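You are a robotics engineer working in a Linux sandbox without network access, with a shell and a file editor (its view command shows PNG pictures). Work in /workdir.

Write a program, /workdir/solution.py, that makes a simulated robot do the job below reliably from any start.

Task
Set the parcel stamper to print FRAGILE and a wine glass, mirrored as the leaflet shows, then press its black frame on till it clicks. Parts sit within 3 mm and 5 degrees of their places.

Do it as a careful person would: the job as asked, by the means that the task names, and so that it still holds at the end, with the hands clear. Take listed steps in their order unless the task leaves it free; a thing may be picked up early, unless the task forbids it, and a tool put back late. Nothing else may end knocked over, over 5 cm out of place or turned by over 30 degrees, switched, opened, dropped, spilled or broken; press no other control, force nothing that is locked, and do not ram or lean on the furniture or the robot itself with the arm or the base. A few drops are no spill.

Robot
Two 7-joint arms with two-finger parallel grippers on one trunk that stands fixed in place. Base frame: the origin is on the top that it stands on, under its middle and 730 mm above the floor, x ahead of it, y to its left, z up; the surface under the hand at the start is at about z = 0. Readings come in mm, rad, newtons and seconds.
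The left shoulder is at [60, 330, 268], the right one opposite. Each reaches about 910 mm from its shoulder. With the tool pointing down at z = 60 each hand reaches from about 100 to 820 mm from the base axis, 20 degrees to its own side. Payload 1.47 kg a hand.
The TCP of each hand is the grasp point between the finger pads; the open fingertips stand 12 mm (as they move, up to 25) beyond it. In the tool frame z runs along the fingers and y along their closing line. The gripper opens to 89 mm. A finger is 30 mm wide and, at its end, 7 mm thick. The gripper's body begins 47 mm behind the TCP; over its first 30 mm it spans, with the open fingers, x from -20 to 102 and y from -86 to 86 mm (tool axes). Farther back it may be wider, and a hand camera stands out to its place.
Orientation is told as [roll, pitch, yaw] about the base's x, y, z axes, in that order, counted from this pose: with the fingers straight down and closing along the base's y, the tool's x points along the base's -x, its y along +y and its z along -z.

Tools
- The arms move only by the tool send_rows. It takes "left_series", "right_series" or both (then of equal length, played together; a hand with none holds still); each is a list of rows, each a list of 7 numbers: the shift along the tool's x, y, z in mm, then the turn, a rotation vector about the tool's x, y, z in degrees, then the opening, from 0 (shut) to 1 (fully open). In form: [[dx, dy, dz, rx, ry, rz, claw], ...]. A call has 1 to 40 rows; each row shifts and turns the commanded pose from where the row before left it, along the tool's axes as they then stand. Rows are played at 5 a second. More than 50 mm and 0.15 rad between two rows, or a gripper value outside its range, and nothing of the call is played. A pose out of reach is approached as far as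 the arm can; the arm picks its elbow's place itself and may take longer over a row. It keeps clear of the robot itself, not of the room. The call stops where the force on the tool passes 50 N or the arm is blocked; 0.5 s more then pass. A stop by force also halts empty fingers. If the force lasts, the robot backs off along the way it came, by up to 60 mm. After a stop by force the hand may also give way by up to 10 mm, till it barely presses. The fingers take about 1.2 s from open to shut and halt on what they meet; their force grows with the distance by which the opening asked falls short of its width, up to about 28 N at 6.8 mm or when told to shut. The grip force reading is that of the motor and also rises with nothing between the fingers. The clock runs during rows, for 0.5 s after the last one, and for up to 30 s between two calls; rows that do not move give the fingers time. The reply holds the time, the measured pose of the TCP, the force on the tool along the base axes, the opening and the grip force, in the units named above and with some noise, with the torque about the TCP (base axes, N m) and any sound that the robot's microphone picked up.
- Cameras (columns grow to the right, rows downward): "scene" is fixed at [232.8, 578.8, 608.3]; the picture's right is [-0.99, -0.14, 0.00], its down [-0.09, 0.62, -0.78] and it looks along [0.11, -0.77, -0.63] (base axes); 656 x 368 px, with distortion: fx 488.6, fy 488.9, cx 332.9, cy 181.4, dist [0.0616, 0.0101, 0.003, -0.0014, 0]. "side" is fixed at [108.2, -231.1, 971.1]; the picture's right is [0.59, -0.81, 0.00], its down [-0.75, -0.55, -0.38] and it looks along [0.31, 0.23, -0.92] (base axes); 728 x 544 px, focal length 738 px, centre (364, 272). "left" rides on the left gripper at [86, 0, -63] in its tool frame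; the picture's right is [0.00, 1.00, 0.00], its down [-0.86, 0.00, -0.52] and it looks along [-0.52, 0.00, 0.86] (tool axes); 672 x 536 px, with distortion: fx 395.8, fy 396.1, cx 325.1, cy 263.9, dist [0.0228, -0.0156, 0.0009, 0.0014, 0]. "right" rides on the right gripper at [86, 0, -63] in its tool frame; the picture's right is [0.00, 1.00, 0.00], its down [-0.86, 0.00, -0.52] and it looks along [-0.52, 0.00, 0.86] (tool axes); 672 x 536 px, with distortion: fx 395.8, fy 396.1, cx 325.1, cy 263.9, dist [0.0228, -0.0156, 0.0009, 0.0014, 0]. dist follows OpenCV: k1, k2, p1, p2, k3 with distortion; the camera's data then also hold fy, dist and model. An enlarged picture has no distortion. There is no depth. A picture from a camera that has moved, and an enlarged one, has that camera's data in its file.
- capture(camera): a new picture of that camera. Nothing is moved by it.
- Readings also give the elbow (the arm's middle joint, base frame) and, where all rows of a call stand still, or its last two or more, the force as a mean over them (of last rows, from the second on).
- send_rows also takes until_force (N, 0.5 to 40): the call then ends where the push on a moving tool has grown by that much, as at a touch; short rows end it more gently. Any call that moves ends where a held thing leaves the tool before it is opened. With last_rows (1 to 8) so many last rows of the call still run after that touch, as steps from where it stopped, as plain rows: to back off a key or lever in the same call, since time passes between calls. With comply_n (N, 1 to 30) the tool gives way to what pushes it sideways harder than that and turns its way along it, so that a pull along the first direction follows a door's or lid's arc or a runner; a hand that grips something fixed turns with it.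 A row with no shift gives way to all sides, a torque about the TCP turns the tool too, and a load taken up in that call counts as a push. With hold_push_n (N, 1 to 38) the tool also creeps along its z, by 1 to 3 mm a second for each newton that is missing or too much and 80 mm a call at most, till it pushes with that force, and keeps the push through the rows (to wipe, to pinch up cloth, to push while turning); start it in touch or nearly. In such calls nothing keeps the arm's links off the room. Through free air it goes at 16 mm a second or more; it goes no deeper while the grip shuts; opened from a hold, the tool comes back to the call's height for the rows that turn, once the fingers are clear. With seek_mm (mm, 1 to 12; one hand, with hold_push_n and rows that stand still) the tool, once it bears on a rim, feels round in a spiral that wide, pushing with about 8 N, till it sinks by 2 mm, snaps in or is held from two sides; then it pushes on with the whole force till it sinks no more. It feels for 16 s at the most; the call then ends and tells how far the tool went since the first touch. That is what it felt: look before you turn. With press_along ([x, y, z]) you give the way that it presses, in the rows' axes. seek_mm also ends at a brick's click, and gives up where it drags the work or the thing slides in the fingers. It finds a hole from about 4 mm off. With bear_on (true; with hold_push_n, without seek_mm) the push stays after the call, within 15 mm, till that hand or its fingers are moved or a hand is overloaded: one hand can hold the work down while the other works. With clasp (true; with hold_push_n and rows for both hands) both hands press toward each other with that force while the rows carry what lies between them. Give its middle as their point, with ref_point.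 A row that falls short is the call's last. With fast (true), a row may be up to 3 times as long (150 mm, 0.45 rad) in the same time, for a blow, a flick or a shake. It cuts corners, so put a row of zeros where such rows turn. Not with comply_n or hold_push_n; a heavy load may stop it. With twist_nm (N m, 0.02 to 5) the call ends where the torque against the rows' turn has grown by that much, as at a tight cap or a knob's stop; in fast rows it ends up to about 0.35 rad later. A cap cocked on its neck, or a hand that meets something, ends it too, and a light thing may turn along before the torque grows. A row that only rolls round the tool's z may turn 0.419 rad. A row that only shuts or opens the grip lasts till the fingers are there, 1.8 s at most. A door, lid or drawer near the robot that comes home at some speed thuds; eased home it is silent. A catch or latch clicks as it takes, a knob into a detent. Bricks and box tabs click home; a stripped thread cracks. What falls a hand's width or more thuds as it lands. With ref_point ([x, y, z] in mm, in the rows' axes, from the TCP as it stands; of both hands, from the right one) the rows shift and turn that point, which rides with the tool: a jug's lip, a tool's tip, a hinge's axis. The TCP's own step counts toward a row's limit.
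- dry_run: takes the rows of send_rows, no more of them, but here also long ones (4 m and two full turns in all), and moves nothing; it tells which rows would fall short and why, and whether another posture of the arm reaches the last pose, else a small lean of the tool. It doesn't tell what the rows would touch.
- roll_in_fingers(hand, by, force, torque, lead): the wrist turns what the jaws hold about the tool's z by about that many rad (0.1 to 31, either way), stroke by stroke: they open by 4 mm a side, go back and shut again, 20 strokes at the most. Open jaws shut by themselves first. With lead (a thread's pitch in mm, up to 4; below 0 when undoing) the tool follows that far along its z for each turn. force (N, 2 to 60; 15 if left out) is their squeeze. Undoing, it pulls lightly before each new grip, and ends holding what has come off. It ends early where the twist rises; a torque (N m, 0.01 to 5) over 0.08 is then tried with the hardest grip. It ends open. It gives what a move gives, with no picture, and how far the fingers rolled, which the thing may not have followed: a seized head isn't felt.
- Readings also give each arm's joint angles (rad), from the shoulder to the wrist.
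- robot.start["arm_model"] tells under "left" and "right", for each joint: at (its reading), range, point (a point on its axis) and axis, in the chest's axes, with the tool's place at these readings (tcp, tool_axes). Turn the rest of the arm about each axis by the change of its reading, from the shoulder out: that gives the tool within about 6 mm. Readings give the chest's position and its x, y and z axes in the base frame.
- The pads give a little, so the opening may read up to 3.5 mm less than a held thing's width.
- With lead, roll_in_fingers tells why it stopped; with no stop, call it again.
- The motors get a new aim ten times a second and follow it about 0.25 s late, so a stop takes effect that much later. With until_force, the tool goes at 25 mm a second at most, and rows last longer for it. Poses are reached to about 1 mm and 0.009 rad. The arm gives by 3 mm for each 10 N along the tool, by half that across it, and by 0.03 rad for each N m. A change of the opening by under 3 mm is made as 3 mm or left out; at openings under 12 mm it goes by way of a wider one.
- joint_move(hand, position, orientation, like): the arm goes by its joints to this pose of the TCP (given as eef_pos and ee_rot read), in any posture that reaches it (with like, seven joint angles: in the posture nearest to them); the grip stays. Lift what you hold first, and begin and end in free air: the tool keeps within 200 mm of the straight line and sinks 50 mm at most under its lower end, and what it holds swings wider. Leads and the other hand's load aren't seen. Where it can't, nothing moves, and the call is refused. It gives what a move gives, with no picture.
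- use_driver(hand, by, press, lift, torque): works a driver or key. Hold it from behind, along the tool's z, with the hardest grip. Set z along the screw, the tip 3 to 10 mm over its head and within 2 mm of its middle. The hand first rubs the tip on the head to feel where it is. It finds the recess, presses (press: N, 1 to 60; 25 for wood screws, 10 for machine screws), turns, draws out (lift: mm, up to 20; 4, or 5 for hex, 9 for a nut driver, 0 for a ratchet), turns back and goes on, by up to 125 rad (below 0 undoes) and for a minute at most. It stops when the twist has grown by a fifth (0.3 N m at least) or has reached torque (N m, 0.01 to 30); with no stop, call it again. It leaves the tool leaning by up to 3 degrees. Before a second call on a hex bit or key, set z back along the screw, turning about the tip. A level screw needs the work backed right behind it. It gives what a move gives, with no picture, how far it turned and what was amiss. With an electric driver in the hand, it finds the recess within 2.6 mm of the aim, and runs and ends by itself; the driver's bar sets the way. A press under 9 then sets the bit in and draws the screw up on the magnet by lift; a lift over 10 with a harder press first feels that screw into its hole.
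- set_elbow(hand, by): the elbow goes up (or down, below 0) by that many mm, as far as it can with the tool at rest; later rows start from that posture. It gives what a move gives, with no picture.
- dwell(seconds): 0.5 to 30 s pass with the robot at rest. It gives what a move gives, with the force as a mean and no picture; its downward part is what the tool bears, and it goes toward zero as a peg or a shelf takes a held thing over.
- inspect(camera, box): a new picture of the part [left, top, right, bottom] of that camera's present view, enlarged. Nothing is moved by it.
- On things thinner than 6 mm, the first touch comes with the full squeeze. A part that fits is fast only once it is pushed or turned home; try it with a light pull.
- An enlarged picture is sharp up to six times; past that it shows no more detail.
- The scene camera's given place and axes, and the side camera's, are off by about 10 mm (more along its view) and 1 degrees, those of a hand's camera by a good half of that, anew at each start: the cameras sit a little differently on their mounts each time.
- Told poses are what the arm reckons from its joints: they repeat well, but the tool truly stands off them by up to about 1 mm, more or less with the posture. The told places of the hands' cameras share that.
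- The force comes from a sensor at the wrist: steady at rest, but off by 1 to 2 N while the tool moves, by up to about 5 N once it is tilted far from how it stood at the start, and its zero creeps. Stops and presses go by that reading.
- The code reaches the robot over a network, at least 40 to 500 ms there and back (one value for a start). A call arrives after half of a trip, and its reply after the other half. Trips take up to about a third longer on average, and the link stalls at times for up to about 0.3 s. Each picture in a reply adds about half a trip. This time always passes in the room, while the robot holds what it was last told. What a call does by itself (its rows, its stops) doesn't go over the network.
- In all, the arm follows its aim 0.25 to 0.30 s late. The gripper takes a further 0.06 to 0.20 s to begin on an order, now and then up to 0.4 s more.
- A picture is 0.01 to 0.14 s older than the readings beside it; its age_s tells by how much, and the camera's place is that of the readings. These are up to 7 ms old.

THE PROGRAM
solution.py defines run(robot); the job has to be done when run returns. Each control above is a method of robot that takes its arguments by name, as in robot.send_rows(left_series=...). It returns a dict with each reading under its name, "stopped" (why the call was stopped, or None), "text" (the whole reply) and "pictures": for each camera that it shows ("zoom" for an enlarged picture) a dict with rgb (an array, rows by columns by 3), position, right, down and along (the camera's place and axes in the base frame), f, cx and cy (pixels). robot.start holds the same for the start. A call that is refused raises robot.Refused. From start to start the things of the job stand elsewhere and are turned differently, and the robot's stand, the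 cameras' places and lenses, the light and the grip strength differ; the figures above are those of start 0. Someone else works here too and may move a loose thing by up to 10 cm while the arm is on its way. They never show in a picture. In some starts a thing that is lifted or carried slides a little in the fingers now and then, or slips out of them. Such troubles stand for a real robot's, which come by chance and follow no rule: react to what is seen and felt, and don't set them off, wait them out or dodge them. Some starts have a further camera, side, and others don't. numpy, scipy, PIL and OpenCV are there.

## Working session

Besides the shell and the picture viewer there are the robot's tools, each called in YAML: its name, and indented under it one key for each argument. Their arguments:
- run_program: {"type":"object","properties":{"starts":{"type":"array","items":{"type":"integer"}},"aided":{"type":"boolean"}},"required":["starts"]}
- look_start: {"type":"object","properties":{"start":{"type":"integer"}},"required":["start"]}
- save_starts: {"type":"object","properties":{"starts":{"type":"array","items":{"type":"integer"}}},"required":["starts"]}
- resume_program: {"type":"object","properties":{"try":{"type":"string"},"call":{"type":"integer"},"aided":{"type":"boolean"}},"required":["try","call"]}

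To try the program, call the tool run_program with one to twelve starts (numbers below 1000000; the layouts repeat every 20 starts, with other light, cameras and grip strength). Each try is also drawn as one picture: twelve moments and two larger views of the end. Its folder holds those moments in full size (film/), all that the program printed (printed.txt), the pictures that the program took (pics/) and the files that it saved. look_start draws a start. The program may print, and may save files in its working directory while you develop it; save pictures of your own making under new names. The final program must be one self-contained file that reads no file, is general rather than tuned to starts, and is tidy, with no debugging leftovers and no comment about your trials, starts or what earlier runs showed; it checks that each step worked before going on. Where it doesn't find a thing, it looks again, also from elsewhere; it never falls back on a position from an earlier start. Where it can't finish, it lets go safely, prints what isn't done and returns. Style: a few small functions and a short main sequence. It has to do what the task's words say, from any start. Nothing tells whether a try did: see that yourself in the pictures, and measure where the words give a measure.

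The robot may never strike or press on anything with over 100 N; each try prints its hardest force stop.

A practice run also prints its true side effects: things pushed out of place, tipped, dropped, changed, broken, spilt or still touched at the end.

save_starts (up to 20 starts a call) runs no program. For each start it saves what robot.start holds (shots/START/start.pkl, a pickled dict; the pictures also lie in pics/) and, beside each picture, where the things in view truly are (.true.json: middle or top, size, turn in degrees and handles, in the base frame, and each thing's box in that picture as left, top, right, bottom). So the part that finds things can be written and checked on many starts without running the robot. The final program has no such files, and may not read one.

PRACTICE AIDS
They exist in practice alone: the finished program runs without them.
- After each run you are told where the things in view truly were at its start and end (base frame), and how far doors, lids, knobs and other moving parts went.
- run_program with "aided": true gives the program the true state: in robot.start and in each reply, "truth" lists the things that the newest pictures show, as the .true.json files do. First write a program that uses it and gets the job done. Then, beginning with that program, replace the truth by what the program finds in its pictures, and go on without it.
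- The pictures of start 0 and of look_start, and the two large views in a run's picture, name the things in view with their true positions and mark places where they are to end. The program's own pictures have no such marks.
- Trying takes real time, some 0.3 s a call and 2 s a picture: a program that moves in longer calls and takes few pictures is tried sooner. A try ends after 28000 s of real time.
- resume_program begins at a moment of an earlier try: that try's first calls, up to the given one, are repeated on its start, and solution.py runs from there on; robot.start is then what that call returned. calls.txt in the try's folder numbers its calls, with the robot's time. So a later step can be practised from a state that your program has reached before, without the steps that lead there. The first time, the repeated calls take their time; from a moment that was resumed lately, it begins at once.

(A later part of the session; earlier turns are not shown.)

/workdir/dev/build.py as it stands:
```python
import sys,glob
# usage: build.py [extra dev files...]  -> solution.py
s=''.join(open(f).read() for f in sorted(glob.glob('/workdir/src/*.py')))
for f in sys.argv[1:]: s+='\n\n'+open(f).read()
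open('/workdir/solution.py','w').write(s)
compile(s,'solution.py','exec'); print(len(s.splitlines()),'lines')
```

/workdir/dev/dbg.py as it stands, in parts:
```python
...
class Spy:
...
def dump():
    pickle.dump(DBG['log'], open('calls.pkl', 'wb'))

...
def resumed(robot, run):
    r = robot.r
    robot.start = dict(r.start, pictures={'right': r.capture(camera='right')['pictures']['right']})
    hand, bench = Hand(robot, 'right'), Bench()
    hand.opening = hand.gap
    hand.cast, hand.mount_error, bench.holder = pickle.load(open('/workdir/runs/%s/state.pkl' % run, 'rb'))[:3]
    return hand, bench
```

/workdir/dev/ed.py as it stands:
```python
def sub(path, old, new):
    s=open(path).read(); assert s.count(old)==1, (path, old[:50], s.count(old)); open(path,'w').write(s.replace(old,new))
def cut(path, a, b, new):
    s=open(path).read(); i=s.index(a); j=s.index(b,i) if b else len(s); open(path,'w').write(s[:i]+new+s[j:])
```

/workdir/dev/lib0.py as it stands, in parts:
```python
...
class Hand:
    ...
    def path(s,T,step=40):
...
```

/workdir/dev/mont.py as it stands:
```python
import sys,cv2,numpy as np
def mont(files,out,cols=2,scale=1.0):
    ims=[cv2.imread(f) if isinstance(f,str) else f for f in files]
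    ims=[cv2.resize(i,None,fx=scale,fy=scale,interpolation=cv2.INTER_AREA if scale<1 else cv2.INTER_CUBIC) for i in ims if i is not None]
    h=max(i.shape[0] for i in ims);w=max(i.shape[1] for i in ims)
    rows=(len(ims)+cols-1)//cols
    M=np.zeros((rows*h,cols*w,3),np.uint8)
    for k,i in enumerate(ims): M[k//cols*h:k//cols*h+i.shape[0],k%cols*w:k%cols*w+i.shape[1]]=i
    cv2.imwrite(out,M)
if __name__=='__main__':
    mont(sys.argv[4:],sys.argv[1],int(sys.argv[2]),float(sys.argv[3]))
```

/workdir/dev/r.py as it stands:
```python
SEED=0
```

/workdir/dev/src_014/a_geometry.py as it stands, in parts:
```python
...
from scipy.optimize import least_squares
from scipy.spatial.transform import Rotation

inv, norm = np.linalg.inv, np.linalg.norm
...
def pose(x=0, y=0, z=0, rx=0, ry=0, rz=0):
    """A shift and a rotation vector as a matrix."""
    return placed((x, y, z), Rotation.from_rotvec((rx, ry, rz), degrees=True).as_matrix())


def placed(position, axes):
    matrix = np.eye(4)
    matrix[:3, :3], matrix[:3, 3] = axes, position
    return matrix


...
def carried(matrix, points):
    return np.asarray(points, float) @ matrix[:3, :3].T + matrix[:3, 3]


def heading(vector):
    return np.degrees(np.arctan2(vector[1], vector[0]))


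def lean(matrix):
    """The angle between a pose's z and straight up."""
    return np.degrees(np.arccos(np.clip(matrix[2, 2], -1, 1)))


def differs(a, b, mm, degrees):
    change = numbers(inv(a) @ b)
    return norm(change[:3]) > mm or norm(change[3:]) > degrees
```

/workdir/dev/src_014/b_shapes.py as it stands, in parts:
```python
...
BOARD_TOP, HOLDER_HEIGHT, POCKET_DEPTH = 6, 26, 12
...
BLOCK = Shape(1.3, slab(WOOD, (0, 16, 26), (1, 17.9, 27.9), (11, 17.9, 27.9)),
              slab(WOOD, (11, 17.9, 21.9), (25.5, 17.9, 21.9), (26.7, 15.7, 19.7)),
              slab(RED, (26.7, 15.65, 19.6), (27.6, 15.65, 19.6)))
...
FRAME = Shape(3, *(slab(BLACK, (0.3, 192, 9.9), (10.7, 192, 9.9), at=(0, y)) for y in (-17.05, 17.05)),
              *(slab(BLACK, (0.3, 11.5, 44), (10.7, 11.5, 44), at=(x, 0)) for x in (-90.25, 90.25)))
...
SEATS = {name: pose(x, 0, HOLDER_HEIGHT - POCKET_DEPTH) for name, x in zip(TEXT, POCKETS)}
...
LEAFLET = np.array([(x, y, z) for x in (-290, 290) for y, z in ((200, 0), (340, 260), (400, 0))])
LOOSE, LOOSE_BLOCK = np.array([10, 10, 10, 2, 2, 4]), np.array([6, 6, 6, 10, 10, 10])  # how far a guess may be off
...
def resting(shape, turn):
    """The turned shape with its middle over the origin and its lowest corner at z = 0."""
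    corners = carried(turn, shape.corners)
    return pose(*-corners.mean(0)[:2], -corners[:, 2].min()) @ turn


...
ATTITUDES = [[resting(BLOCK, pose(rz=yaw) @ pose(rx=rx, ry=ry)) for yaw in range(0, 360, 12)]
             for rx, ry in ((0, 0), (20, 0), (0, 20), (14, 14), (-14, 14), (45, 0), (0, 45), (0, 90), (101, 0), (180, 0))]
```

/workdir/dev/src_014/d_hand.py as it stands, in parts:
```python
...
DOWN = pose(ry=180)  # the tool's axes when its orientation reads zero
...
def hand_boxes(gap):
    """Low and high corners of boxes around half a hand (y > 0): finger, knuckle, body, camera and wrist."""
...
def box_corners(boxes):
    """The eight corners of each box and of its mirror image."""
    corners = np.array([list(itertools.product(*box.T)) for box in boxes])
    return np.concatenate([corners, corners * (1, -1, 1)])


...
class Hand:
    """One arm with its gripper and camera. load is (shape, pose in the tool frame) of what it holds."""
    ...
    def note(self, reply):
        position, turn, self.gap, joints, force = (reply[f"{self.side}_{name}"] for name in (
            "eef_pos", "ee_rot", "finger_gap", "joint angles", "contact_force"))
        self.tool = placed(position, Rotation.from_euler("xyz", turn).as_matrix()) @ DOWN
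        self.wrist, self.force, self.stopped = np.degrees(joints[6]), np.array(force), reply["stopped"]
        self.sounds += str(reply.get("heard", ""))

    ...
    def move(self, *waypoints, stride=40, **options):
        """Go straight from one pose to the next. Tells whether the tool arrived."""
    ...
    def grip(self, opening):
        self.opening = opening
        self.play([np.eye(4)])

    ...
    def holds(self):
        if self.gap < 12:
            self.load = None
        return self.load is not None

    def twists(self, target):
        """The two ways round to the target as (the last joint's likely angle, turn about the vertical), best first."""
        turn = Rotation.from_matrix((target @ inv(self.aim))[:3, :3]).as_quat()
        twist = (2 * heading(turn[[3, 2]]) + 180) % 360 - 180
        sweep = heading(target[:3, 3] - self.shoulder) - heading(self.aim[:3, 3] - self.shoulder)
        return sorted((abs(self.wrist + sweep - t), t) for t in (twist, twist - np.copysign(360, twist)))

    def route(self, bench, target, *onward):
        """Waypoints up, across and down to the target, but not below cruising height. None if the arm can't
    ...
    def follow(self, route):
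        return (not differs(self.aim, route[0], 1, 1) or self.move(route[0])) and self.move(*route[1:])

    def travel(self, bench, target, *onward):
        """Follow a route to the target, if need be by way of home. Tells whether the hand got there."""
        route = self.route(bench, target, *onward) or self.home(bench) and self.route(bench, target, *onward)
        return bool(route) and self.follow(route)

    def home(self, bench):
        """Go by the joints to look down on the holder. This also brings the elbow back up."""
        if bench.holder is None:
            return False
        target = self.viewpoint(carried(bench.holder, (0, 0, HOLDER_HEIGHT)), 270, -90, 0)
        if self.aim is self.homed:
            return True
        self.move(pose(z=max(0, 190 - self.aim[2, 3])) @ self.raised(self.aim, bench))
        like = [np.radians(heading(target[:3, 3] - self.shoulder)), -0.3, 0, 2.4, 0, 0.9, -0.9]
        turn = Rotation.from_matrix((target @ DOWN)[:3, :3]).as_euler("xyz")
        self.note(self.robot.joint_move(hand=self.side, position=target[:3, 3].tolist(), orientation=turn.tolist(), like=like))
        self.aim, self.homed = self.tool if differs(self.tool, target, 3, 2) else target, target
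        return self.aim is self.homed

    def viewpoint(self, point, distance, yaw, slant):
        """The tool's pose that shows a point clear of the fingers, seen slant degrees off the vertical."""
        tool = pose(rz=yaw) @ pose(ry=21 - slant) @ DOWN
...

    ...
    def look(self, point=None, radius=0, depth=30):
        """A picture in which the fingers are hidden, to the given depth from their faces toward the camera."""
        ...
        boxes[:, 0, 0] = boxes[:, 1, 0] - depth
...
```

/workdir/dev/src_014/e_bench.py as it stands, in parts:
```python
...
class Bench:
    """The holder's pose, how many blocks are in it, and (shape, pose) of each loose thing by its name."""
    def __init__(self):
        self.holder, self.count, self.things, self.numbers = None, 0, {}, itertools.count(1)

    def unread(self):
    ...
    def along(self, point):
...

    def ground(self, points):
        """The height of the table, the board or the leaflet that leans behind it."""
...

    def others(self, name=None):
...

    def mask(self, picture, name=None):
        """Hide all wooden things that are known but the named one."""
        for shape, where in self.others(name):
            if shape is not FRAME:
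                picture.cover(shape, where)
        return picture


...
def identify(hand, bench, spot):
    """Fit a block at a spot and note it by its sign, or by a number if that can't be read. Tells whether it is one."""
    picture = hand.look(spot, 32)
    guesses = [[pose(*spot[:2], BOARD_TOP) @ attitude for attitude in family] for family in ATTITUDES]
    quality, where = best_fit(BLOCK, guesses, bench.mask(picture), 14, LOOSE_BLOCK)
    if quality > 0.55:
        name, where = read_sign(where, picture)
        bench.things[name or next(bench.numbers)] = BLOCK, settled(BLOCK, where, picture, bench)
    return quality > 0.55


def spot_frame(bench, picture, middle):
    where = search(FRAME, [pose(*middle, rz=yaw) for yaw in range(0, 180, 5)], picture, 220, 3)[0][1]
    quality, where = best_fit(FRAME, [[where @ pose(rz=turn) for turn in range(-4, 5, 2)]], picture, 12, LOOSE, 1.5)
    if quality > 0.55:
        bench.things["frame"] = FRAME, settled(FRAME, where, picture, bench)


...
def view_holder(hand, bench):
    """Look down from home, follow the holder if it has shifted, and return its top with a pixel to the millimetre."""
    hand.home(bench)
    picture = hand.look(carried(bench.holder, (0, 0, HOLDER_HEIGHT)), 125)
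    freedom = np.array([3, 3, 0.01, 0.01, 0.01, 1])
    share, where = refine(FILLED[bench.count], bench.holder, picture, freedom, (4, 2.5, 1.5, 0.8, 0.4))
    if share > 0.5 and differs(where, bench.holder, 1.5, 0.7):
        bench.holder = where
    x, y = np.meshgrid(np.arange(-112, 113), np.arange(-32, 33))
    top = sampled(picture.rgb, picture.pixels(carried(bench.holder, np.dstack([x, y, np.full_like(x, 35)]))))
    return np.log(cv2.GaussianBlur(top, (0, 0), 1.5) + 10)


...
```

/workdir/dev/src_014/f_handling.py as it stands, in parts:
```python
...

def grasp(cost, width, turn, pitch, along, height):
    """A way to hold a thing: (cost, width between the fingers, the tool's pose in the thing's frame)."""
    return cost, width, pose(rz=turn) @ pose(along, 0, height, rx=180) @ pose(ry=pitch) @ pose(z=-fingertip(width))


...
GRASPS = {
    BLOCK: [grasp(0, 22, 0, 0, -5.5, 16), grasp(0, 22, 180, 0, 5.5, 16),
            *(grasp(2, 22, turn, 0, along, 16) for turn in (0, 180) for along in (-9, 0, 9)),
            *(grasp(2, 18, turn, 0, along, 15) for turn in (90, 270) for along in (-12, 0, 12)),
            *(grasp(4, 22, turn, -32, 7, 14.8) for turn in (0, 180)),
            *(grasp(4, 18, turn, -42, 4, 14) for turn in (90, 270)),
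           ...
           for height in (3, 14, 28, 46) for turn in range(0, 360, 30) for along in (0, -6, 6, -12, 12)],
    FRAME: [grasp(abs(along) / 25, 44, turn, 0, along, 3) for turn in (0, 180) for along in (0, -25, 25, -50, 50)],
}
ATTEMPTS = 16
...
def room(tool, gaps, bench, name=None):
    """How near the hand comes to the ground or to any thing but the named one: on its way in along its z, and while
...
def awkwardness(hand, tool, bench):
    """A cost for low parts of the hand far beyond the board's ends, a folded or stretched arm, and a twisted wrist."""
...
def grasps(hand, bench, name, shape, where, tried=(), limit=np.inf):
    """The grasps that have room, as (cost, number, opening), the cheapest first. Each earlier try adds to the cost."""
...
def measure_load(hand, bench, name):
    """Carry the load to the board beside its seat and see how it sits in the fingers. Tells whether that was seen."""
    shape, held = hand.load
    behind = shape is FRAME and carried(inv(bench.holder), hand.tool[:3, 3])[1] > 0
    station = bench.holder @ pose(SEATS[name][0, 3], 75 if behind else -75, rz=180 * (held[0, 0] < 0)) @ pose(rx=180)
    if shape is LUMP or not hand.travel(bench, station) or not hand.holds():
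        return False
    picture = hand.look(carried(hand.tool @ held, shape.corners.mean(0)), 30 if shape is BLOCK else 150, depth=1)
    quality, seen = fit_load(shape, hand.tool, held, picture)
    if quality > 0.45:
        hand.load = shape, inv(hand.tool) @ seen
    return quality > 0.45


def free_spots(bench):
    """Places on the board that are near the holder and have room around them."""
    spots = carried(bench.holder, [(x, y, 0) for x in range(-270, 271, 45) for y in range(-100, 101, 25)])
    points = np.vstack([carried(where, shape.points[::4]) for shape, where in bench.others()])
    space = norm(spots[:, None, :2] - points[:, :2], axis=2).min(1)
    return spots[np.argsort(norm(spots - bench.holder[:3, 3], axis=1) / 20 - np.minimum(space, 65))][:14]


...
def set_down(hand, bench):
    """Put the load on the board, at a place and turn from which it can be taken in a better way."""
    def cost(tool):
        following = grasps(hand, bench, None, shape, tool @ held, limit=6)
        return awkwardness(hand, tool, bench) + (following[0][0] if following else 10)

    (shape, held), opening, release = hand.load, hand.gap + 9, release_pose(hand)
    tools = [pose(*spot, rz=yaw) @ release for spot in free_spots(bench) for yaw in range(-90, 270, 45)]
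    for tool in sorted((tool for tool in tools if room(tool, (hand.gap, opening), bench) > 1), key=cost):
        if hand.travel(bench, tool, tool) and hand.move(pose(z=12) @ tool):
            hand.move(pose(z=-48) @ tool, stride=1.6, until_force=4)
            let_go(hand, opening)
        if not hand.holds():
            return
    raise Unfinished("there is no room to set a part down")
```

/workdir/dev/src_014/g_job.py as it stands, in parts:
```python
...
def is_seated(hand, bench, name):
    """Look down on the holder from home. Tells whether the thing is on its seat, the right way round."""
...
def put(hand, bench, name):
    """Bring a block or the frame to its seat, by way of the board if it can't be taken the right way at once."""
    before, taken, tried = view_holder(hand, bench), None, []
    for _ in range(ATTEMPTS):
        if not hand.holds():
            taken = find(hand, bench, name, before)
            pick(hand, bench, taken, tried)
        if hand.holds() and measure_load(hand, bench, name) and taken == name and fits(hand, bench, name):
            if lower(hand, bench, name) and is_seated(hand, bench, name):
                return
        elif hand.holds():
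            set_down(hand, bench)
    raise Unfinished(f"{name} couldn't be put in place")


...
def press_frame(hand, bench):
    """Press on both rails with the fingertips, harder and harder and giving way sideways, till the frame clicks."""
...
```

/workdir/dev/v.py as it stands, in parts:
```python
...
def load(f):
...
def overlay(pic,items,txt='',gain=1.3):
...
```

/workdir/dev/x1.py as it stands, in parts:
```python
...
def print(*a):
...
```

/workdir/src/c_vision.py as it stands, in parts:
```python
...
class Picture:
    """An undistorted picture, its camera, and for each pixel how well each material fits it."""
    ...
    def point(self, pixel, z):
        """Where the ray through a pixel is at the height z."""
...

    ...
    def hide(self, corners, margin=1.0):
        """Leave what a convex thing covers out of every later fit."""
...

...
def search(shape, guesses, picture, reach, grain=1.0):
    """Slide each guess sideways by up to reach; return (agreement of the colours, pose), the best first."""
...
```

View /workdir/dev/m1.png

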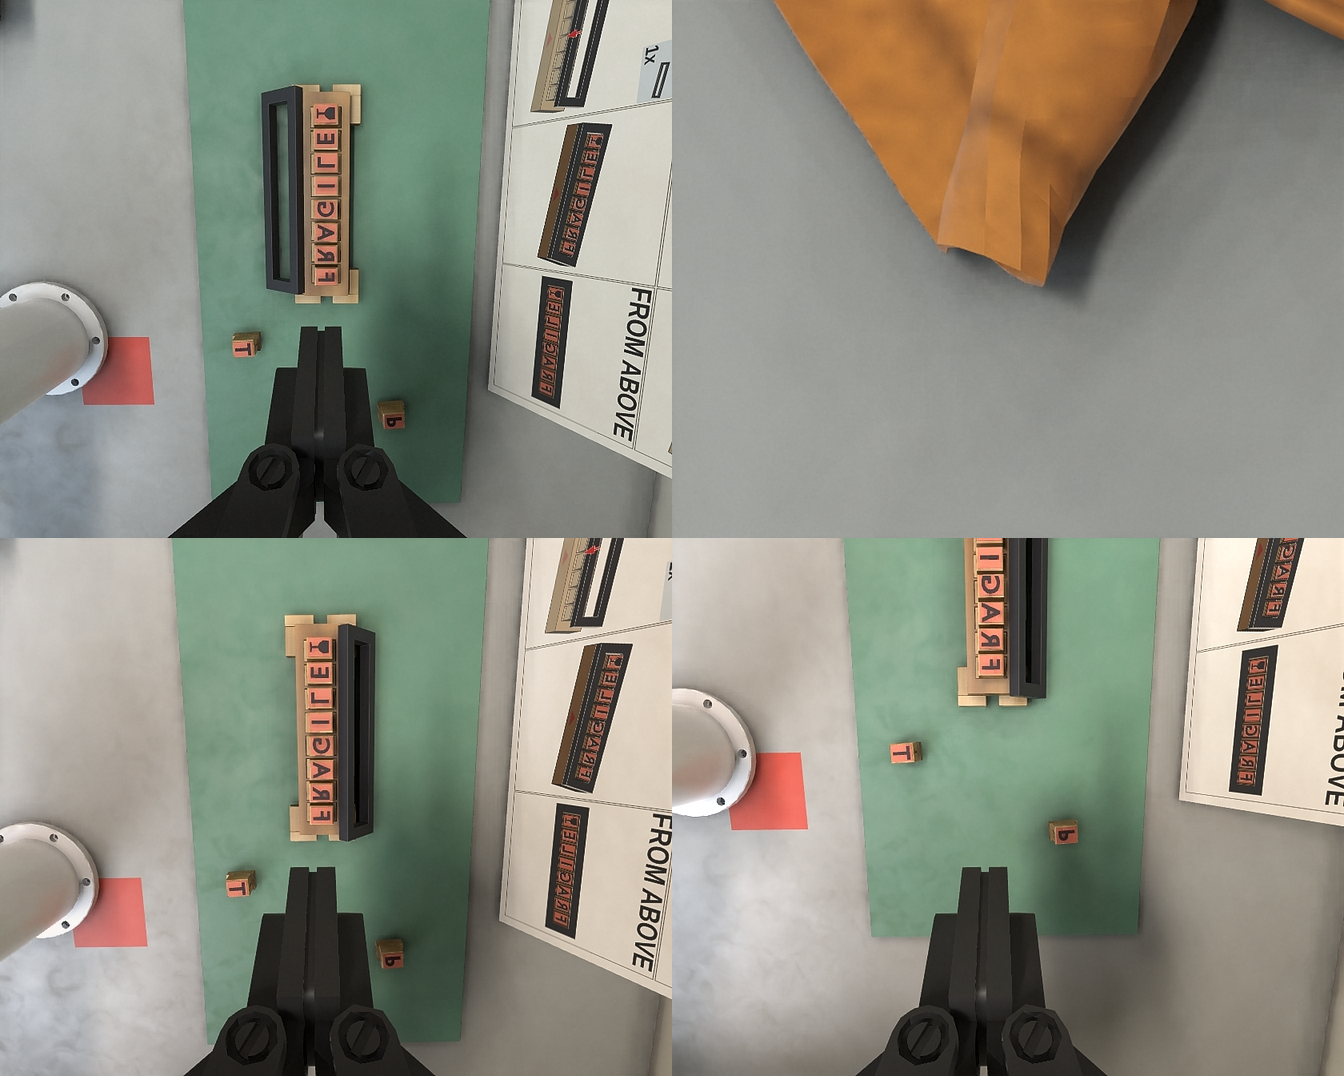

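```bash
cd /workdir && python3 - <<'E'
import sys; sys.path.insert(0,'/workdir/dev')
from ed import sub
sub('src/b_shapes.py','''             for rx, ry in ((0, 0), (20, 0), (0, 20), (14, 14), (-14, 14), (45, 0), (0, 45), (0, 90), (101, 0), (180, 0))]''',
'''             for rx, ry in ((0, 0), (20, 0), (0, 20), (14, 14), (-14, 14), (45, 0), (0, 45), (0, 90), (101, 0), (180, 0))]
# How the frame may be found: flat, leaning, on its edge, or on the holder.
FRAME_ATTITUDES = [pose(z=z) @ resting(FRAME, pose(rx=rx)) for z, rx in (
    (0, 0), (0, 35), (0, -35), (0, 52), (0, -52), (0, 90), (26, 0), (26, 25), (26, -25), (41, 0))]''')
sub('src/e_bench.py','''    where = search(FRAME, [pose(*middle, rz=yaw) for yaw in range(0, 180, 5)], picture, 220, 3)[0][1]
    quality, where = best_fit(FRAME, [[where @ pose(rz=turn) for turn in range(-4, 5, 2)]], picture, 12, LOOSE, 1.5)
''','''    guesses = [pose(*middle, rz=yaw) @ FRAME_ATTITUDES[k] for yaw in range(0, 180, 5) for k in (0, 3, 4)]
    rough = search(FRAME, guesses, picture, 220, 3)[0][1]
    place = pose(*carried(rough, (0, 0, 5))[:2], BOARD_TOP, rz=heading(rough[:, 0]))
    guesses = [[place @ pose(rz=turn) @ attitude for turn in range(-4, 5, 2)] for attitude in FRAME_ATTITUDES]
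    quality, where = best_fit(FRAME, guesses, picture, 20, np.array([6, 6, 6, 8, 3, 4]), 1.5)
''')
sub('src/e_bench.py','''    hand.home(bench)
    picture = hand.look(carried(bench.holder, (0, 0, HOLDER_HEIGHT)), 125)''','''    hand.home(bench)
    hand.grip(31)
    picture = hand.look(carried(bench.holder, (0, 0, HOLDER_HEIGHT)), 125)''')
E
cat > dev/t5.py <<'E'
# offline: spot_frame on survey pictures
import sys; sys.path.insert(0,'/workdir/dev')
exec(open('/workdir/dev/v.py').read())
import time
_bf=best_fit
def best_fit(*a):
    global Q; Q=_bf(*a); return Q
def pics(run):
    d='/workdir/runs/'+run; L=pickle.load(open(d+'/calls.pkl','rb')); cast,err,holder=pickle.load(open(d+'/state.pkl','rb'))[:3]
    files=dict(zip([i for i,c in enumerate(L,1) if c[0]=='inspect'],sorted(glob.glob(d+'/pics/*zoom.png'),key=lambda f:int(os.path.basename(f).split('_')[0]))))
    for i,(n,k,r) in enumerate(L,1):
        if n in('send_rows','joint_move'): last=r
        if n=='inspect' and k['box']==[0,0,672,536] and last['right_eef_pos'][2]>300 and i>18:
            tool=placed(last['right_eef_pos'],Rotation.from_euler('xyz',last['right_ee_rot']).as_matrix())@DOWN
            pic=Picture(load(files[i]),err,cast); boxes=hand_boxes(last['right_finger_gap'])[:3]
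            for c in box_corners(boxes): pic.hide(carried(tool,c),0.2)
            pic.hide(carried(holder,LEAFLET)); yield i,pic,holder
if __name__=='__main__':
  ims=[]
  for spec in sys.argv[1:]:
    run,a,b=spec.split(':')
    for i,pic,holder in pics(run):
        if int(a)<=i<=int(b):
            bench=Bench(); bench.holder=holder; t=time.time()
            mid=pic.point(pic.centre+(0,-70),6); spot_frame(bench,pic,carried(holder,(bench.along(mid),0,0)))
            W=bench.things.get('frame',(0,Q[1]))[1]; print(run,i,'q%.2f'%Q[0],carried(W,(0,0,5.5)),'yaw %.0f lean %.0f'%(heading(W[:,0]),lean(W)),'%.1fs'%(time.time()-t))
            ims.append(overlay(pic,[(FRAME,W)],f'{run[4:]} {i}'))
  mont(ims,'/workdir/dev/m1.png',5,0.45)
E
python3 dev/t5.py 015_start8:725:760 015_start18:900:930 015_start8:18:40 014_start5:18:40 014_start1:18:40
```

```text
015_start8 727 q0.87 [ 321.06 -176.95   23.97] yaw 90 lean 38 0.3s
015_start8 730 q0.87 [ 321.1  -176.57   23.86] yaw 90 lean 38 0.3s
015_start8 733 q0.29 [ 460.97 -535.82   27.3 ] yaw 0 lean 91 0.3s
015_start8 736 q0.73 [522.78 -76.85  23.23] yaw 90 lean 54 0.3s
015_start8 740 q0.80 [ 320.73 -177.4    24.59] yaw 90 lean 38 0.3s
015_start8 743 q0.72 [ 519.92 -225.33   30.54] yaw 89 lean 54 0.3s
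015_start8 746 q0.49 [ 167.65 -810.78   26.11] yaw 5 lean 39 0.3s
015_start8 749 q0.47 [411.5  175.7   28.14] yaw 0 lean 85 0.3s
015_start18 905 q0.89 [ 394.65 -184.78   26.58] yaw 90 lean 51 0.3s
015_start18 908 q0.86 [ 394.47 -185.09   26.45] yaw 90 lean 51 0.3s
015_start18 911 q0.30 [ 446.67 -533.52   26.29] yaw 0 lean 52 0.3s
015_start18 914 q0.53 [522.63 -84.84  28.63] yaw 90 lean 96 0.3s
015_start18 917 q0.81 [ 394.15 -184.16   26.92] yaw 90 lean 51 0.3s
015_start18 920 q0.55 [ 523.13 -228.09   28.1 ] yaw 91 lean 96 0.3s
015_start18 923 q0.19 [ 433.72 -674.66   26.75] yaw 92 lean 52 0.3s
015_start18 926 q0.46 [411.28 174.83  28.22] yaw 0 lean 86 0.4s
015_start8 20 q0.87 [ 461.25 -127.71   11.2 ] yaw 75 lean 0 0.4s
015_start8 25 q0.28 [ 466.92 -535.72   27.87] yaw -0 lean 90 0.3s
015_start8 32 q0.83 [ 460.95 -128.08   11.2 ] yaw 75 lean 0 0.3s
014_start5 20 q0.88 [ 467.43 -167.2    11.2 ] yaw 96 lean 0 0.3s
014_start5 25 q0.20 [ 435.06 -651.69   27.05] yaw 94 lean 51 0.3s
014_start5 33 q0.56 [522.48 -49.73  27.44] yaw 90 lean 92 0.3s
014_start1 20 q0.85 [450.29 -25.16  11.2 ] yaw 86 lean 0 0.3s
014_start1 27 q0.19 [ 440.48 -538.46   26.52] yaw 90 lean 52 0.3s
014_start1 34 q0.83 [448.98 -24.68  11.2 ] yaw 86 lean 0 0.3s
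```

```bash
cd /workdir && cat > dev/t6.py <<'E'
import sys; sys.path.insert(0,'/workdir/dev')
exec(open('/workdir/dev/v.py').read())
cast,err,holder=pickle.load(open('/workdir/runs/015_start10/state.pkl','rb'))[:3]
b=Bench(); b.holder=holder; b.count=3
h=Hand.__new__(Hand); h.shoulder=np.array([60,-330,268]); h.aim=pose(363,-237,213,rz=-90)@pose(ry=21)@DOWN; h.wrist=np.degrees(-1.4)
for yaw in range(-180,180,45):
  for roll in (101,-101):
    W=pose(263,-89,6,rz=yaw)@resting(BLOCK,pose(rx=roll))
    g=grasps(h,b,None,BLOCK,W)
    t=W@GRASPS[BLOCK][16 if roll<0 else 17][2]; t2=W@GRASPS[BLOCK][17 if roll<0 else 16][2]; t=max(t,t2,key=lean)
    print(yaw,roll,[(round(c,1),n) for c,n,o in g if o>25][:3],'tilted: wrist at',carried(t,(0,0,-247)).round(),'room %.1f'%room(t,(18,27),b),'awk %.1f'%awkwardness(h,t,b),'twist',np.round(h.twists(t)[0]))
E
python3 dev/t6.py
```

```text
-180 101 [(np.float64(4.0), 16), (np.float64(6.0), 26), (np.float64(6.0), 29)] tilted: wrist at [263. 143. 163.] room 4.2 awk 0.0 twist [ 135. -180.]
-180 -101 [(np.float64(5.4), 17), (np.float64(6.0), 27), (np.float64(6.0), 28)] tilted: wrist at [ 263. -321.  163.] room 4.2 awk 1.4 twist [50. -0.]
-135 101 [(np.float64(4.0), 16), (np.float64(6.0), 26), (np.float64(6.0), 29)] tilted: wrist at [ 99.  75. 163.] room 4.2 awk 0.0 twist [  91. -135.]
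-135 -101 [(np.float64(6.0), 27), (np.float64(6.0), 28)] tilted: wrist at [ 427. -253.  163.] room -2.1 awk 0.0 twist [96. 45.]
-90 101 [(np.float64(4.8), 16), (np.float64(6.0), 26), (np.float64(6.0), 29)] tilted: wrist at [ 31. -89. 163.] room 4.2 awk 0.8 twist [ 46. -90.]
-90 -101 [(np.float64(6.0), 27), (np.float64(6.0), 28)] tilted: wrist at [495. -89. 163.] room 0.8 awk 0.0 twist [140.  90.]
-45 101 [(np.float64(6.0), 26), (np.float64(6.8), 29), (np.float64(6.9), 16)] tilted: wrist at [  99. -253.  163.] room 4.2 awk 2.9 twist [  2. -45.]
-45 -101 [(np.float64(4.7), 17), (np.float64(6.0), 27), (np.float64(6.8), 28)] tilted: wrist at [427.  75. 163.] room 4.2 awk 0.7 twist [ 177. -225.]
0 101 [(np.float64(5.4), 16), (np.float64(6.0), 26), (np.float64(6.0), 29)] tilted: wrist at [ 263. -321.  163.] room 4.2 awk 1.4 twist [50. -0.]
0 -101 [(np.float64(4.0), 17), (np.float64(6.0), 27), (np.float64(6.0), 28)] tilted: wrist at [263. 143. 163.] room 4.2 awk 0.0 twist [ 135. -180.]
45 101 [(np.float64(6.0), 26), (np.float64(6.0), 29)] tilted: wrist at [ 427. -253.  163.] room -2.1 awk 0.0 twist [96. 45.]
45 -101 [(np.float64(4.0), 17), (np.float64(6.0), 27), (np.float64(6.0), 28)] tilted: wrist at [ 99.  75. 163.] room 4.2 awk 0.0 twist [  91. -135.]
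90 101 [(np.float64(6.0), 26), (np.float64(6.0), 29)] tilted: wrist at [495. -89. 163.] room 0.8 awk 0.0 twist [140.  90.]
90 -101 [(np.float64(4.8), 17), (np.float64(6.0), 27), (np.float64(6.0), 28)] tilted: wrist at [ 31. -89. 163.] room 4.2 awk 0.8 twist [ 46. -90.]
135 101 [(np.float64(4.7), 16), (np.float64(6.0), 29), (np.float64(6.8), 26)] tilted: wrist at [427.  75. 163.] room 4.2 awk 0.7 twist [ 177. -225.]
135 -101 [(np.float64(6.0), 28), (np.float64(6.8), 27), (np.float64(6.9), 17)] tilted: wrist at [  99. -253.  163.] room 4.2 awk 2.9 twist [  2. -45.]
```

```bash
cd /workdir && python3 - <<'E'
import sys; sys.path.insert(0,'/workdir/dev')
from ed import sub
sub('src/e_bench.py','''    if quality > 0.55:
        bench.things["frame"]''','''    if quality > 0.55 and (lean(where) < 15 or abs(carried(inv(bench.holder), where[:3, 3])[1]) < 130):
        bench.things["frame"]''')
sub('src/e_bench.py','''        self.holder, self.count, self.things, self.numbers = None, 0, {}, itertools.count(1)
''','''        self.holder, self.count, self.things = None, 0, {}
        self.numbers, self.releases = itertools.count(1), []
''')
sub('src/e_bench.py','''    def mask(self, picture, name=None):''','''    def space(self, points):
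        """How far each point is from the nearest thing, seen from above."""
        outlines = np.vstack([carried(where, shape.points) for shape, where in self.others()])
        return KDTree(outlines[:, :2]).query(points[:, :2])[0]

    def mask(self, picture, name=None):''')
sub('src/a_geometry.py','from scipy.spatial.transform','from scipy.spatial import KDTree\nfrom scipy.spatial.transform')
p='src/f_handling.py'
sub(p,'''    points = np.vstack([carried(where, shape.points[::4]) for shape, where in bench.others()])
    space = norm(spots[:, None, :2] - points[:, :2], axis=2).min(1)
    return spots[np.argsort(norm(spots - bench.holder[:3, 3], axis=1) / 20 - np.minimum(space, 65))][:14]''',
'''    return spots[np.argsort(norm(spots - bench.holder[:3, 3], axis=1) / 20 - np.minimum(bench.space(spots), 65))][:14]''')
sub(p,'''    """Put the load on the board, at a place and turn from which it can be taken in a better way."""
    def cost(tool):
        following = grasps(hand, bench, None, shape, tool @ held, limit=6)
        return awkwardness(hand, tool, bench) + (following[0][0] if following else 10)
''','''    """Put the load on the board, at a new place and turn from which it can be taken in a better way."""
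    def is_free(tool):
        load = carried(tool @ held, shape.points)
        return room(tool, (hand.gap, opening), bench) > 1 and bench.space(load).min() > 8 and bench.ground(load).max() < 8

    def cost(tool):
        following = grasps(hand, bench, None, shape, tool @ held, limit=6)
        repeats = sum(not differs(tool, earlier, 60, 20) for earlier in bench.releases)
        return awkwardness(hand, tool, bench) + (following[0][0] if following else 10) + 2 * repeats
''')
sub(p,'''    for tool in sorted((tool for tool in tools if room(tool, (hand.gap, opening), bench) > 1), key=cost):
        if hand.travel(bench, tool, tool) and hand.move(pose(z=12) @ tool):
''','''    for tool in sorted(filter(is_free, tools), key=cost):
        if hand.travel(bench, tool, tool) and hand.move(pose(z=12) @ tool):
            bench.releases.append(tool)
''')
sub(p,'''    FRAME: [grasp(abs(along) / 25, 44, turn, 0, along, 3) for turn in (0, 180) for along in (0, -25, 25, -50, 50)],
''','''    FRAME: [*(grasp(abs(along) / 25, 44, turn, 0, along, 3) for turn in (0, 180) for along in (0, -25, 25, -50, 50)),
            *(grasp(6 + abs(roll) / 15 - depth / 2, 15, turn, 0, 0, -depth, pose(0, 17 * side, 5.5, rx=roll * side))
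              for turn in (0, 180) for side in (-1, 1) for roll in (0, 15, 25, 35, 45, 90, -90) for depth in (3, 1))],
''')
sub(p,'''def grasp(cost, width, turn, pitch, along, height):
    """A way to hold a thing: (cost, width between the fingers, the tool's pose in the thing's frame)."""
    return cost, width, pose(rz=turn) @''','''def grasp(cost, width, turn, pitch, along, height, part=np.eye(4)):
    """A way to hold a thing or a part of it: (cost, width between the fingers, the tool's pose in the thing's frame)."""
    return cost, width, part @ pose(rz=turn) @''')
sub('src/d_hand.py','if self.gap < 12:','if self.gap < 7:')
sub('src/g_job.py','''    before, taken, tried = view_holder(hand, bench), None, []
''','''    before, taken, tried, bench.releases = view_holder(hand, bench), None, [], []
''')
E
cat > dev/x5.py <<'E'
import builtins
def run(robot):
    robot = Spy(robot)
    hand, bench = resumed(robot, RUN); bench.count = 4
    target = hand.viewpoint(carried(bench.holder, (0, 0, HOLDER_HEIGHT)), 270, -90, 0)
    like = [np.radians(heading(target[:3, 3] - hand.shoulder)), -0.3, 0, 2.4, 0, 0.9, -0.9]
    def attempt(tag, t, **k):
        turn = Rotation.from_matrix((t @ DOWN)[:3, :3]).as_euler("xyz")
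        try:
            r = robot.joint_move(hand='right', position=t[:3, 3].tolist(), orientation=turn.tolist(), **k); hand.note(r); hand.aim = hand.tool
            print(tag, 'ok', r['t'], r['right_joint angles'], r['stopped']); return True
        except robot.Refused as e:
            print(tag, 'refused', e)
    attempt('high', pose(z=120) @ target, like=like) or attempt('high, any', pose(z=120) @ target)
    attempt('home', target, like=like) or attempt('home, any', target)
    attempt('home', target, like=like)
E
echo 'RUN="015_start0"' > dev/r.py; python3 dev/build.py dev/dbg.py dev/r.py dev/x5.py; python3 - <<'E'
import sys; sys.path.insert(0,'/workdir/dev')
exec(open('/workdir/dev/v.py').read())
h=Hand.__new__(Hand); h.shoulder=np.array([60,-330,268]); h.aim=pose(363,-237,213,rz=-90)@pose(ry=21)@DOWN; h.wrist=np.degrees(-1.4)
b=Bench(); b.holder=pose(362,-180,6,rz=-90); b.count=8
for y,roll in ((-41,38),(33,-51),(-100,90),(-100,0)):
    W=b.holder@pose(0,y)@resting(FRAME,pose(rx=roll))
    print(y,roll,[(round(float(c),1),n,o,round(lean(W@GRASPS[FRAME][n][2])),round(float(room(W@GRASPS[FRAME][n][2],(15,o),b)),1)) for c,n,o in grasps(h,b,None,FRAME,W)][:6])
E
sed -n 612,618p runs/015_start0/calls.txt
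```

```text
1073 lines
-41 38 [(7.4, 16, 24, 177, 3.2), (7.4, 44, 24, 177, 3.2), (7.7, 24, 19.5, 142, 1.2), (7.7, 52, 19.5, 142, 1.2), (7.7, 26, 24, 127, 3.1), (7.7, 54, 24, 127, 3.1)]
33 -51 [(8.8, 31, 19.5, 164, 1.6), (8.8, 59, 19.5, 164, 1.6)]
-100 90 [(11.4, 36, 24, 180, 36.0), (11.4, 64, 24, 180, 36.0), (11.8, 20, 24, 180, 2.0), (11.8, 48, 24, 180, 2.0), (11.9, 36, 19.5, 180, 36.0), (11.9, 64, 19.5, 180, 36.0)]
-100 0 [(1.0, 0, 53, 180, 4.2), (1.0, 5, 53, 180, 4.2), (1.5, 0, 48.5, 180, 3.2), (1.5, 5, 48.5, 180, 3.2), (1.7, 1, 53, 180, 4.2), (1.7, 7, 53, 180, 4.2)]
612 1020.1 s send_rows
613 1021.5 s send_rows
614 1022.5 s send_rows
615 1023.9 s send_rows
616 1028.3 s joint_move
```

```bash
cd /workdir && sed -i 's/for roll in (0, 15, 25, 35, 45, 90, -90)/for roll in (-30, 15, 25, 35, 45)/' src/f_handling.py && python3 dev/build.py dev/dbg.py dev/r.py dev/x5.py
```

```text
1073 lines
```

resume_program:
  try: "015_start0"
  call: 615

```text
start 0: the program ran to its end; ended at 1031 s after 4 calls; force stops 0; side effects: none; picture: runs/016_start0/film.png
truly, at the start (base frame, mm): letter f block middle [473.0, 25.0, 21.0], turned -63.0 degrees; letter r block middle [374.0, -379.0, 21.0], turned 67.0 degrees; letter a block middle [476.0, 189.0, 21.0], turned 98.0 degrees; letter g block middle [492.0, -314.0, 21.0], turned -1.0 degrees; letter i block middle [398.0, 127.0, 21.0], turned 175.0 degrees; letter l block middle [242.0, -436.0, 21.0], turned 180.0 degrees; letter e block middle [331.0, 42.0, 21.0], turned -140.0 degrees; wine glass block middle [329.0, -257.0, 21.0], turned -69.0 degrees; retaining frame middle [462.0, -130.0, 12.0], turned -90.0 degrees; type holder middle [362.0, -130.0, 19.0], turned -90.0 degrees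; leaflet middle [649.0, -121.0, 133.0], turned -91.0 degrees; green work board middle [372.0, -130.0, 9.0], turned -90.0 degrees; letter o block middle [302.0, 100.0, 21.0], turned -94.0 degrees; orange t-shirt middle [340.0, 391.0, 31.0], its own corners (two of the hem, then the upper outer ends) [[353.0, 357.0, 7.0], [357.0, 384.0, 1.0], [425.0, 449.0, 1.0], [238.0, 363.0, 1.0]], the middle of its top edge [322.0, 435.0, 2.0], 21% lying open; letter t block middle [277.0, -280.0, 21.0], turned -87.0 degrees; letter p block middle [432.0, -360.0, 21.0], turned 94.0 degrees
truly, at the end (base frame, mm): letter f block middle [361.0, -203.0, 35.0], turned -90.0 degrees; letter r block middle [361.0, -182.0, 35.0], turned -90.0 degrees; letter a block middle [361.0, -161.0, 35.0], turned -90.0 degrees; letter g block middle [361.0, -140.0, 35.0], turned -91.0 degrees; letter i block middle [287.0, -130.0, 21.0], turned 0.0 degrees; letter e block middle [331.0, 42.0, 21.0], turned -140.0 degrees; wine glass block middle [329.0, -257.0, 21.0], turned -69.0 degrees; retaining frame middle [462.0, -130.0, 12.0], turned -90.0 degrees; type holder middle [361.0, -129.0, 19.0], turned -90.0 degrees; green work board middle [372.0, -130.0, 9.0], turned -90.0 degrees; letter t block middle [277.0, -280.0, 21.0], turned -87.0 degrees; leaflet middle [649.0, -121.0, 133.0], turned -91.0 degrees; red tape gun middle [251.0, 634.0, 29.0], turned 10.0 degrees; orange t-shirt middle [340.0, 391.0, 31.0], its own corners (two of the hem, then the upper outer ends) [[353.0, 357.0, 7.0], [357.0, 384.0, 1.0], [425.0, 449.0, 1.0], [238.0, 363.0, 1.0]], the middle of its top edge [322.0, 435.0, 2.0], 21% lying open; letter o block middle [302.0, 100.0, 21.0], turned -94.0 degrees
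high ok 1028.5 [0.681, -0.642, -0.346, 2.342, 0.138, 1.274, -1.216] None
home ok 1029.8 [0.679, -0.583, -0.403, 2.639, 0.157, 0.934, -1.335] None
home ok 1030.8 [0.677, -0.585, -0.401, 2.641, 0.157, 0.934, -1.333] None
```

```bash
cd /workdir && python3 - <<'E'
import sys; sys.path.insert(0,'/workdir/dev')
from ed import sub
sub('src/d_hand.py','''    def home(self, bench):
        """Go by the joints to look down on the holder. This also brings the elbow back up."""
''','''    def swing(self, target):
        """Go to a pose by the joints, which brings the elbow back up. Tells whether the tool arrived."""
        like = [np.radians(heading(target[:3, 3] - self.shoulder)), -0.3, 0, 2.4, 0, 0.9, -0.9]
        turn = Rotation.from_matrix((target @ DOWN)[:3, :3]).as_euler("xyz").tolist()
        with contextlib.suppress(self.robot.Refused):
            self.note(self.robot.joint_move(hand=self.side, position=target[:3, 3].tolist(), orientation=turn, like=like))
            self.aim = self.tool if differs(self.tool, target, 3, 2) else target
        return self.aim is target

    def home(self, bench):
        """Go to look down on the holder, if need be from higher up. Tells whether the arm is in its usual posture."""
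''')
sub('src/d_hand.py','''        like = [np.radians(heading(target[:3, 3] - self.shoulder)), -0.3, 0, 2.4, 0, 0.9, -0.9]
        turn = Rotation.from_matrix((target @ DOWN)[:3, :3]).as_euler("xyz")
        self.note(self.robot.joint_move(hand=self.side, position=target[:3, 3].tolist(), orientation=turn.tolist(), like=like))
        self.aim, self.homed = self.tool if differs(self.tool, target, 3, 2) else target, target
        return self.aim is self.homed
''','''        if self.swing(target) or self.swing(pose(z=120) @ target) and self.swing(target):
            self.homed = target
        elif route := self.route(bench, target):
            self.follow(route)
        return self.aim is self.homed
''')
sub('src/f_handling.py','''    station = bench.holder @ pose(SEATS[name][0, 3], 75 if behind else -75, rz=180 * (held[0, 0] < 0)) @ pose(rx=180)
''','''    turns = [180 * (held[0, 0] < 0)] if abs(held[0, 0]) > 0.95 else [0, 180]
    station = min((bench.holder @ pose(SEATS[name][0, 3], 75 if behind else -75, rz=turn) @ pose(rx=180) for turn in turns),
                  key=hand.twists)
''')
E
cat > dev/x6.py <<'E'
import builtins
LINES = []
def print(*a):
    LINES.append(' '.join(str(x) for x in a))
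def run(robot):
    robot = Spy(robot)
    hand, bench = resumed(robot, RUNS[round(robot.start['t'])]); bench.count = 8
    try:
        put(hand, bench, 'frame'); press_frame(hand, bench); end = [is_seated(hand, bench, n) for n in SEATS]
    except Exception:
        end = traceback.format_exc()[-700:]
    dump(); builtins.print('\n'.join(l[:140] for l in LINES), end)
E
sed -n 900,903p runs/015_start18/calls.txt; t=$(sed -n 902p runs/015_start18/calls.txt | awk '{printf "%.0f",$2}'); echo "RUNS={1072:'015_start8',$t:'015_start18'}" > dev/r.py; cat dev/r.py; python3 dev/build.py dev/dbg.py dev/r.py dev/x6.py
```

```text
900 1551.8 s send_rows
901 1553.2 s send_rows
902 1555.1 s send_rows
903 1555.5 s dry_run
RUNS={1072:'015_start8',1555:'015_start18'}
1080 lines
```

resume_program:
  try: "015_start8"
  call: 724

```text
start 8: the program ran to its end; ended at 1379 s after 463 calls; force stops 0; side effects: none; picture: runs/017_start8/film.png
truly, at the start (base frame, mm): letter f block middle [477.0, 17.0, 21.0], turned 146.0 degrees; letter r block middle [344.0, -413.0, 21.0], turned -25.0 degrees; letter a block middle [302.0, 11.0, 21.0], turned 24.0 degrees; letter g block middle [455.0, -315.0, 21.0], turned 98.0 degrees; letter i block middle [347.0, 141.0, 21.0], turned 34.0 degrees; letter l block middle [335.0, -465.0, 21.0], turned 161.0 degrees; letter e block middle [381.0, 22.0, 21.0], turned -12.0 degrees; wine glass block middle [512.0, -310.0, 21.0], turned -51.0 degrees; retaining frame middle [460.0, -128.0, 12.0], turned -105.0 degrees; type holder middle [362.0, -180.0, 19.0], turned -90.0 degrees; green work board middle [372.0, -180.0, 9.0], turned -90.0 degrees; leaflet middle [637.0, -180.0, 133.0], turned -90.0 degrees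; letter t block middle [277.0, -330.0, 21.0], turned -87.0 degrees; letter p block middle [432.0, -410.0, 21.0], turned 94.0 degrees; letter o block middle [302.0, 50.0, 21.0], turned -94.0 degrees; orange t-shirt middle [340.0, 341.0, 31.0], its own corners (two of the hem, then the upper outer ends) [[353.0, 307.0, 7.0], [357.0, 334.0, 1.0], [425.0, 399.0, 1.0], [238.0, 313.0, 1.0]], the middle of its top edge [322.0, 385.0, 2.0], 21% lying open
truly, at the end (base frame, mm): letter f block middle [363.0, -254.0, 35.0], turned -90.0 degrees; letter r block middle [363.0, -232.0, 35.0], turned -90.0 degrees; letter a block middle [363.0, -212.0, 35.0], turned -91.0 degrees; letter g block middle [363.0, -190.0, 35.0], turned -90.0 degrees; letter i block middle [363.0, -169.0, 35.0], turned 90.0 degrees; letter l block middle [363.0, -148.0, 35.0], turned -90.0 degrees; letter e block middle [363.0, -128.0, 35.0], turned -90.0 degrees; wine glass block middle [363.0, -107.0, 35.0], turned -89.0 degrees; retaining frame middle [322.0, -174.0, 24.0], turned 90.0 degrees; type holder middle [363.0, -180.0, 19.0], turned -90.0 degrees; green work board middle [372.0, -181.0, 9.0], turned -90.0 degrees; letter t block middle [277.0, -331.0, 21.0], turned -87.0 degrees; letter o block middle [302.0, 49.0, 21.0], turned -94.0 degrees; letter p block middle [433.0, -411.0, 21.0], turned 94.0 degrees; leaflet middle [637.0, -180.0, 133.0], turned -90.0 degrees; orange t-shirt middle [340.0, 341.0, 31.0], its own corners (two of the hem, then the upper outer ends) [[353.0, 307.0, 7.0], [357.0, 334.0, 1.0], [425.0, 399.0, 1.0], [238.0, 313.0, 1.0]], the middle of its top edge [322.0, 385.0, 2.0], 21% lying open
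   seen ['T'] q0.90 [ 279. -331.   21.] -87 lean 0 ov 1
pick frame ('', 46, 24) t 1097.4 FAILED gap 24.1 at [ 303. -178.   96.] wrist 101 call 18 ov 2
pick frame ('', 26, 24) t 1113.7 FAILED gap 24.1 at [ 303. -176.   95.] wrist -53 call 31 ov 4
pick frame ('', 27, 24) t 1127.5 FAILED gap 24.1 at [ 303. -176.   96.] wrist -54 call 52 ov 6
pick frame ('', 47, 24) t 1145.3 FAILED gap 24.1 at [ 303. -178.   96.] wrist 101 call 73 ov 8
pick frame ('', 24, 19.5) t 1163.3 FAILED gap 19.9 at [ 297. -178.   91.] wrist -51 call 94 ov 10
pick frame ('', 44, 19.5) t 1183.0 FAILED gap 19.9 at [ 292. -175.   87.] wrist 111 call 116 ov 12
pick frame ('', 46, 24) t 1205.1 FAILED gap 24.1 at [ 304. -177.   96.] wrist 101 call 138 ov 14
pick frame ('', 26, 24) t 1222.1 FAILED gap 24.1 at [ 304. -176.   96.] wrist -53 call 159 ov 16
pick frame ('', 45, 24) t 1240.6 FAILED gap 24.1 at [ 291. -175.   87.] wrist 110 call 180 ov 18
pick frame ('', 25, 24) t 1259.0 FAILED gap 24.1 at [ 297. -178.   92.] wrist -51 call 202 ov 20
pick frame ('', 27, 24) t 1276.1 FAILED gap 24.1 at [ 304. -174.   96.] wrist -53 call 244 ov 22
pick frame ('', 47, 24) t 1296.1 FAILED gap 24.1 at [ 304. -177.   96.] wrist 101 call 285 ov 24
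pick frame ('', 46, 24) t 1320.0 FAILED gap 24.1 at [ 305. -176.   96.] wrist 101 call 330 ov 26
pick frame ('', 26, 24) t 1339.8 FAILED gap 24.1 at [ 304. -176.   95.] wrist -53 call 375 ov 28
pick frame ('', 25, 24) t 1356.8 FAILED gap 24.1 at [ 297. -177.   92.] wrist -50 call 420 ov 30
pick frame ('', 45, 24) t 1378.9 FAILED gap 24.1 at [ 293. -173.   87.] wrist 112 call 462 ov 32 Traceback (most recent call last):
  File "solution.py", line 1077, in run
    put(hand, bench, 'frame'); press_frame(hand, bench); end = [is_seated(hand, bench, n) for n in SEATS]
    ~~~^^^^^^^^^^^^^^^^^^^^^^
  File "solution.py", line 931, in put
    raise Unfinished(f"{name} couldn't be put in place")
<run_path>.Unfinished: frame couldn't be put in place
```

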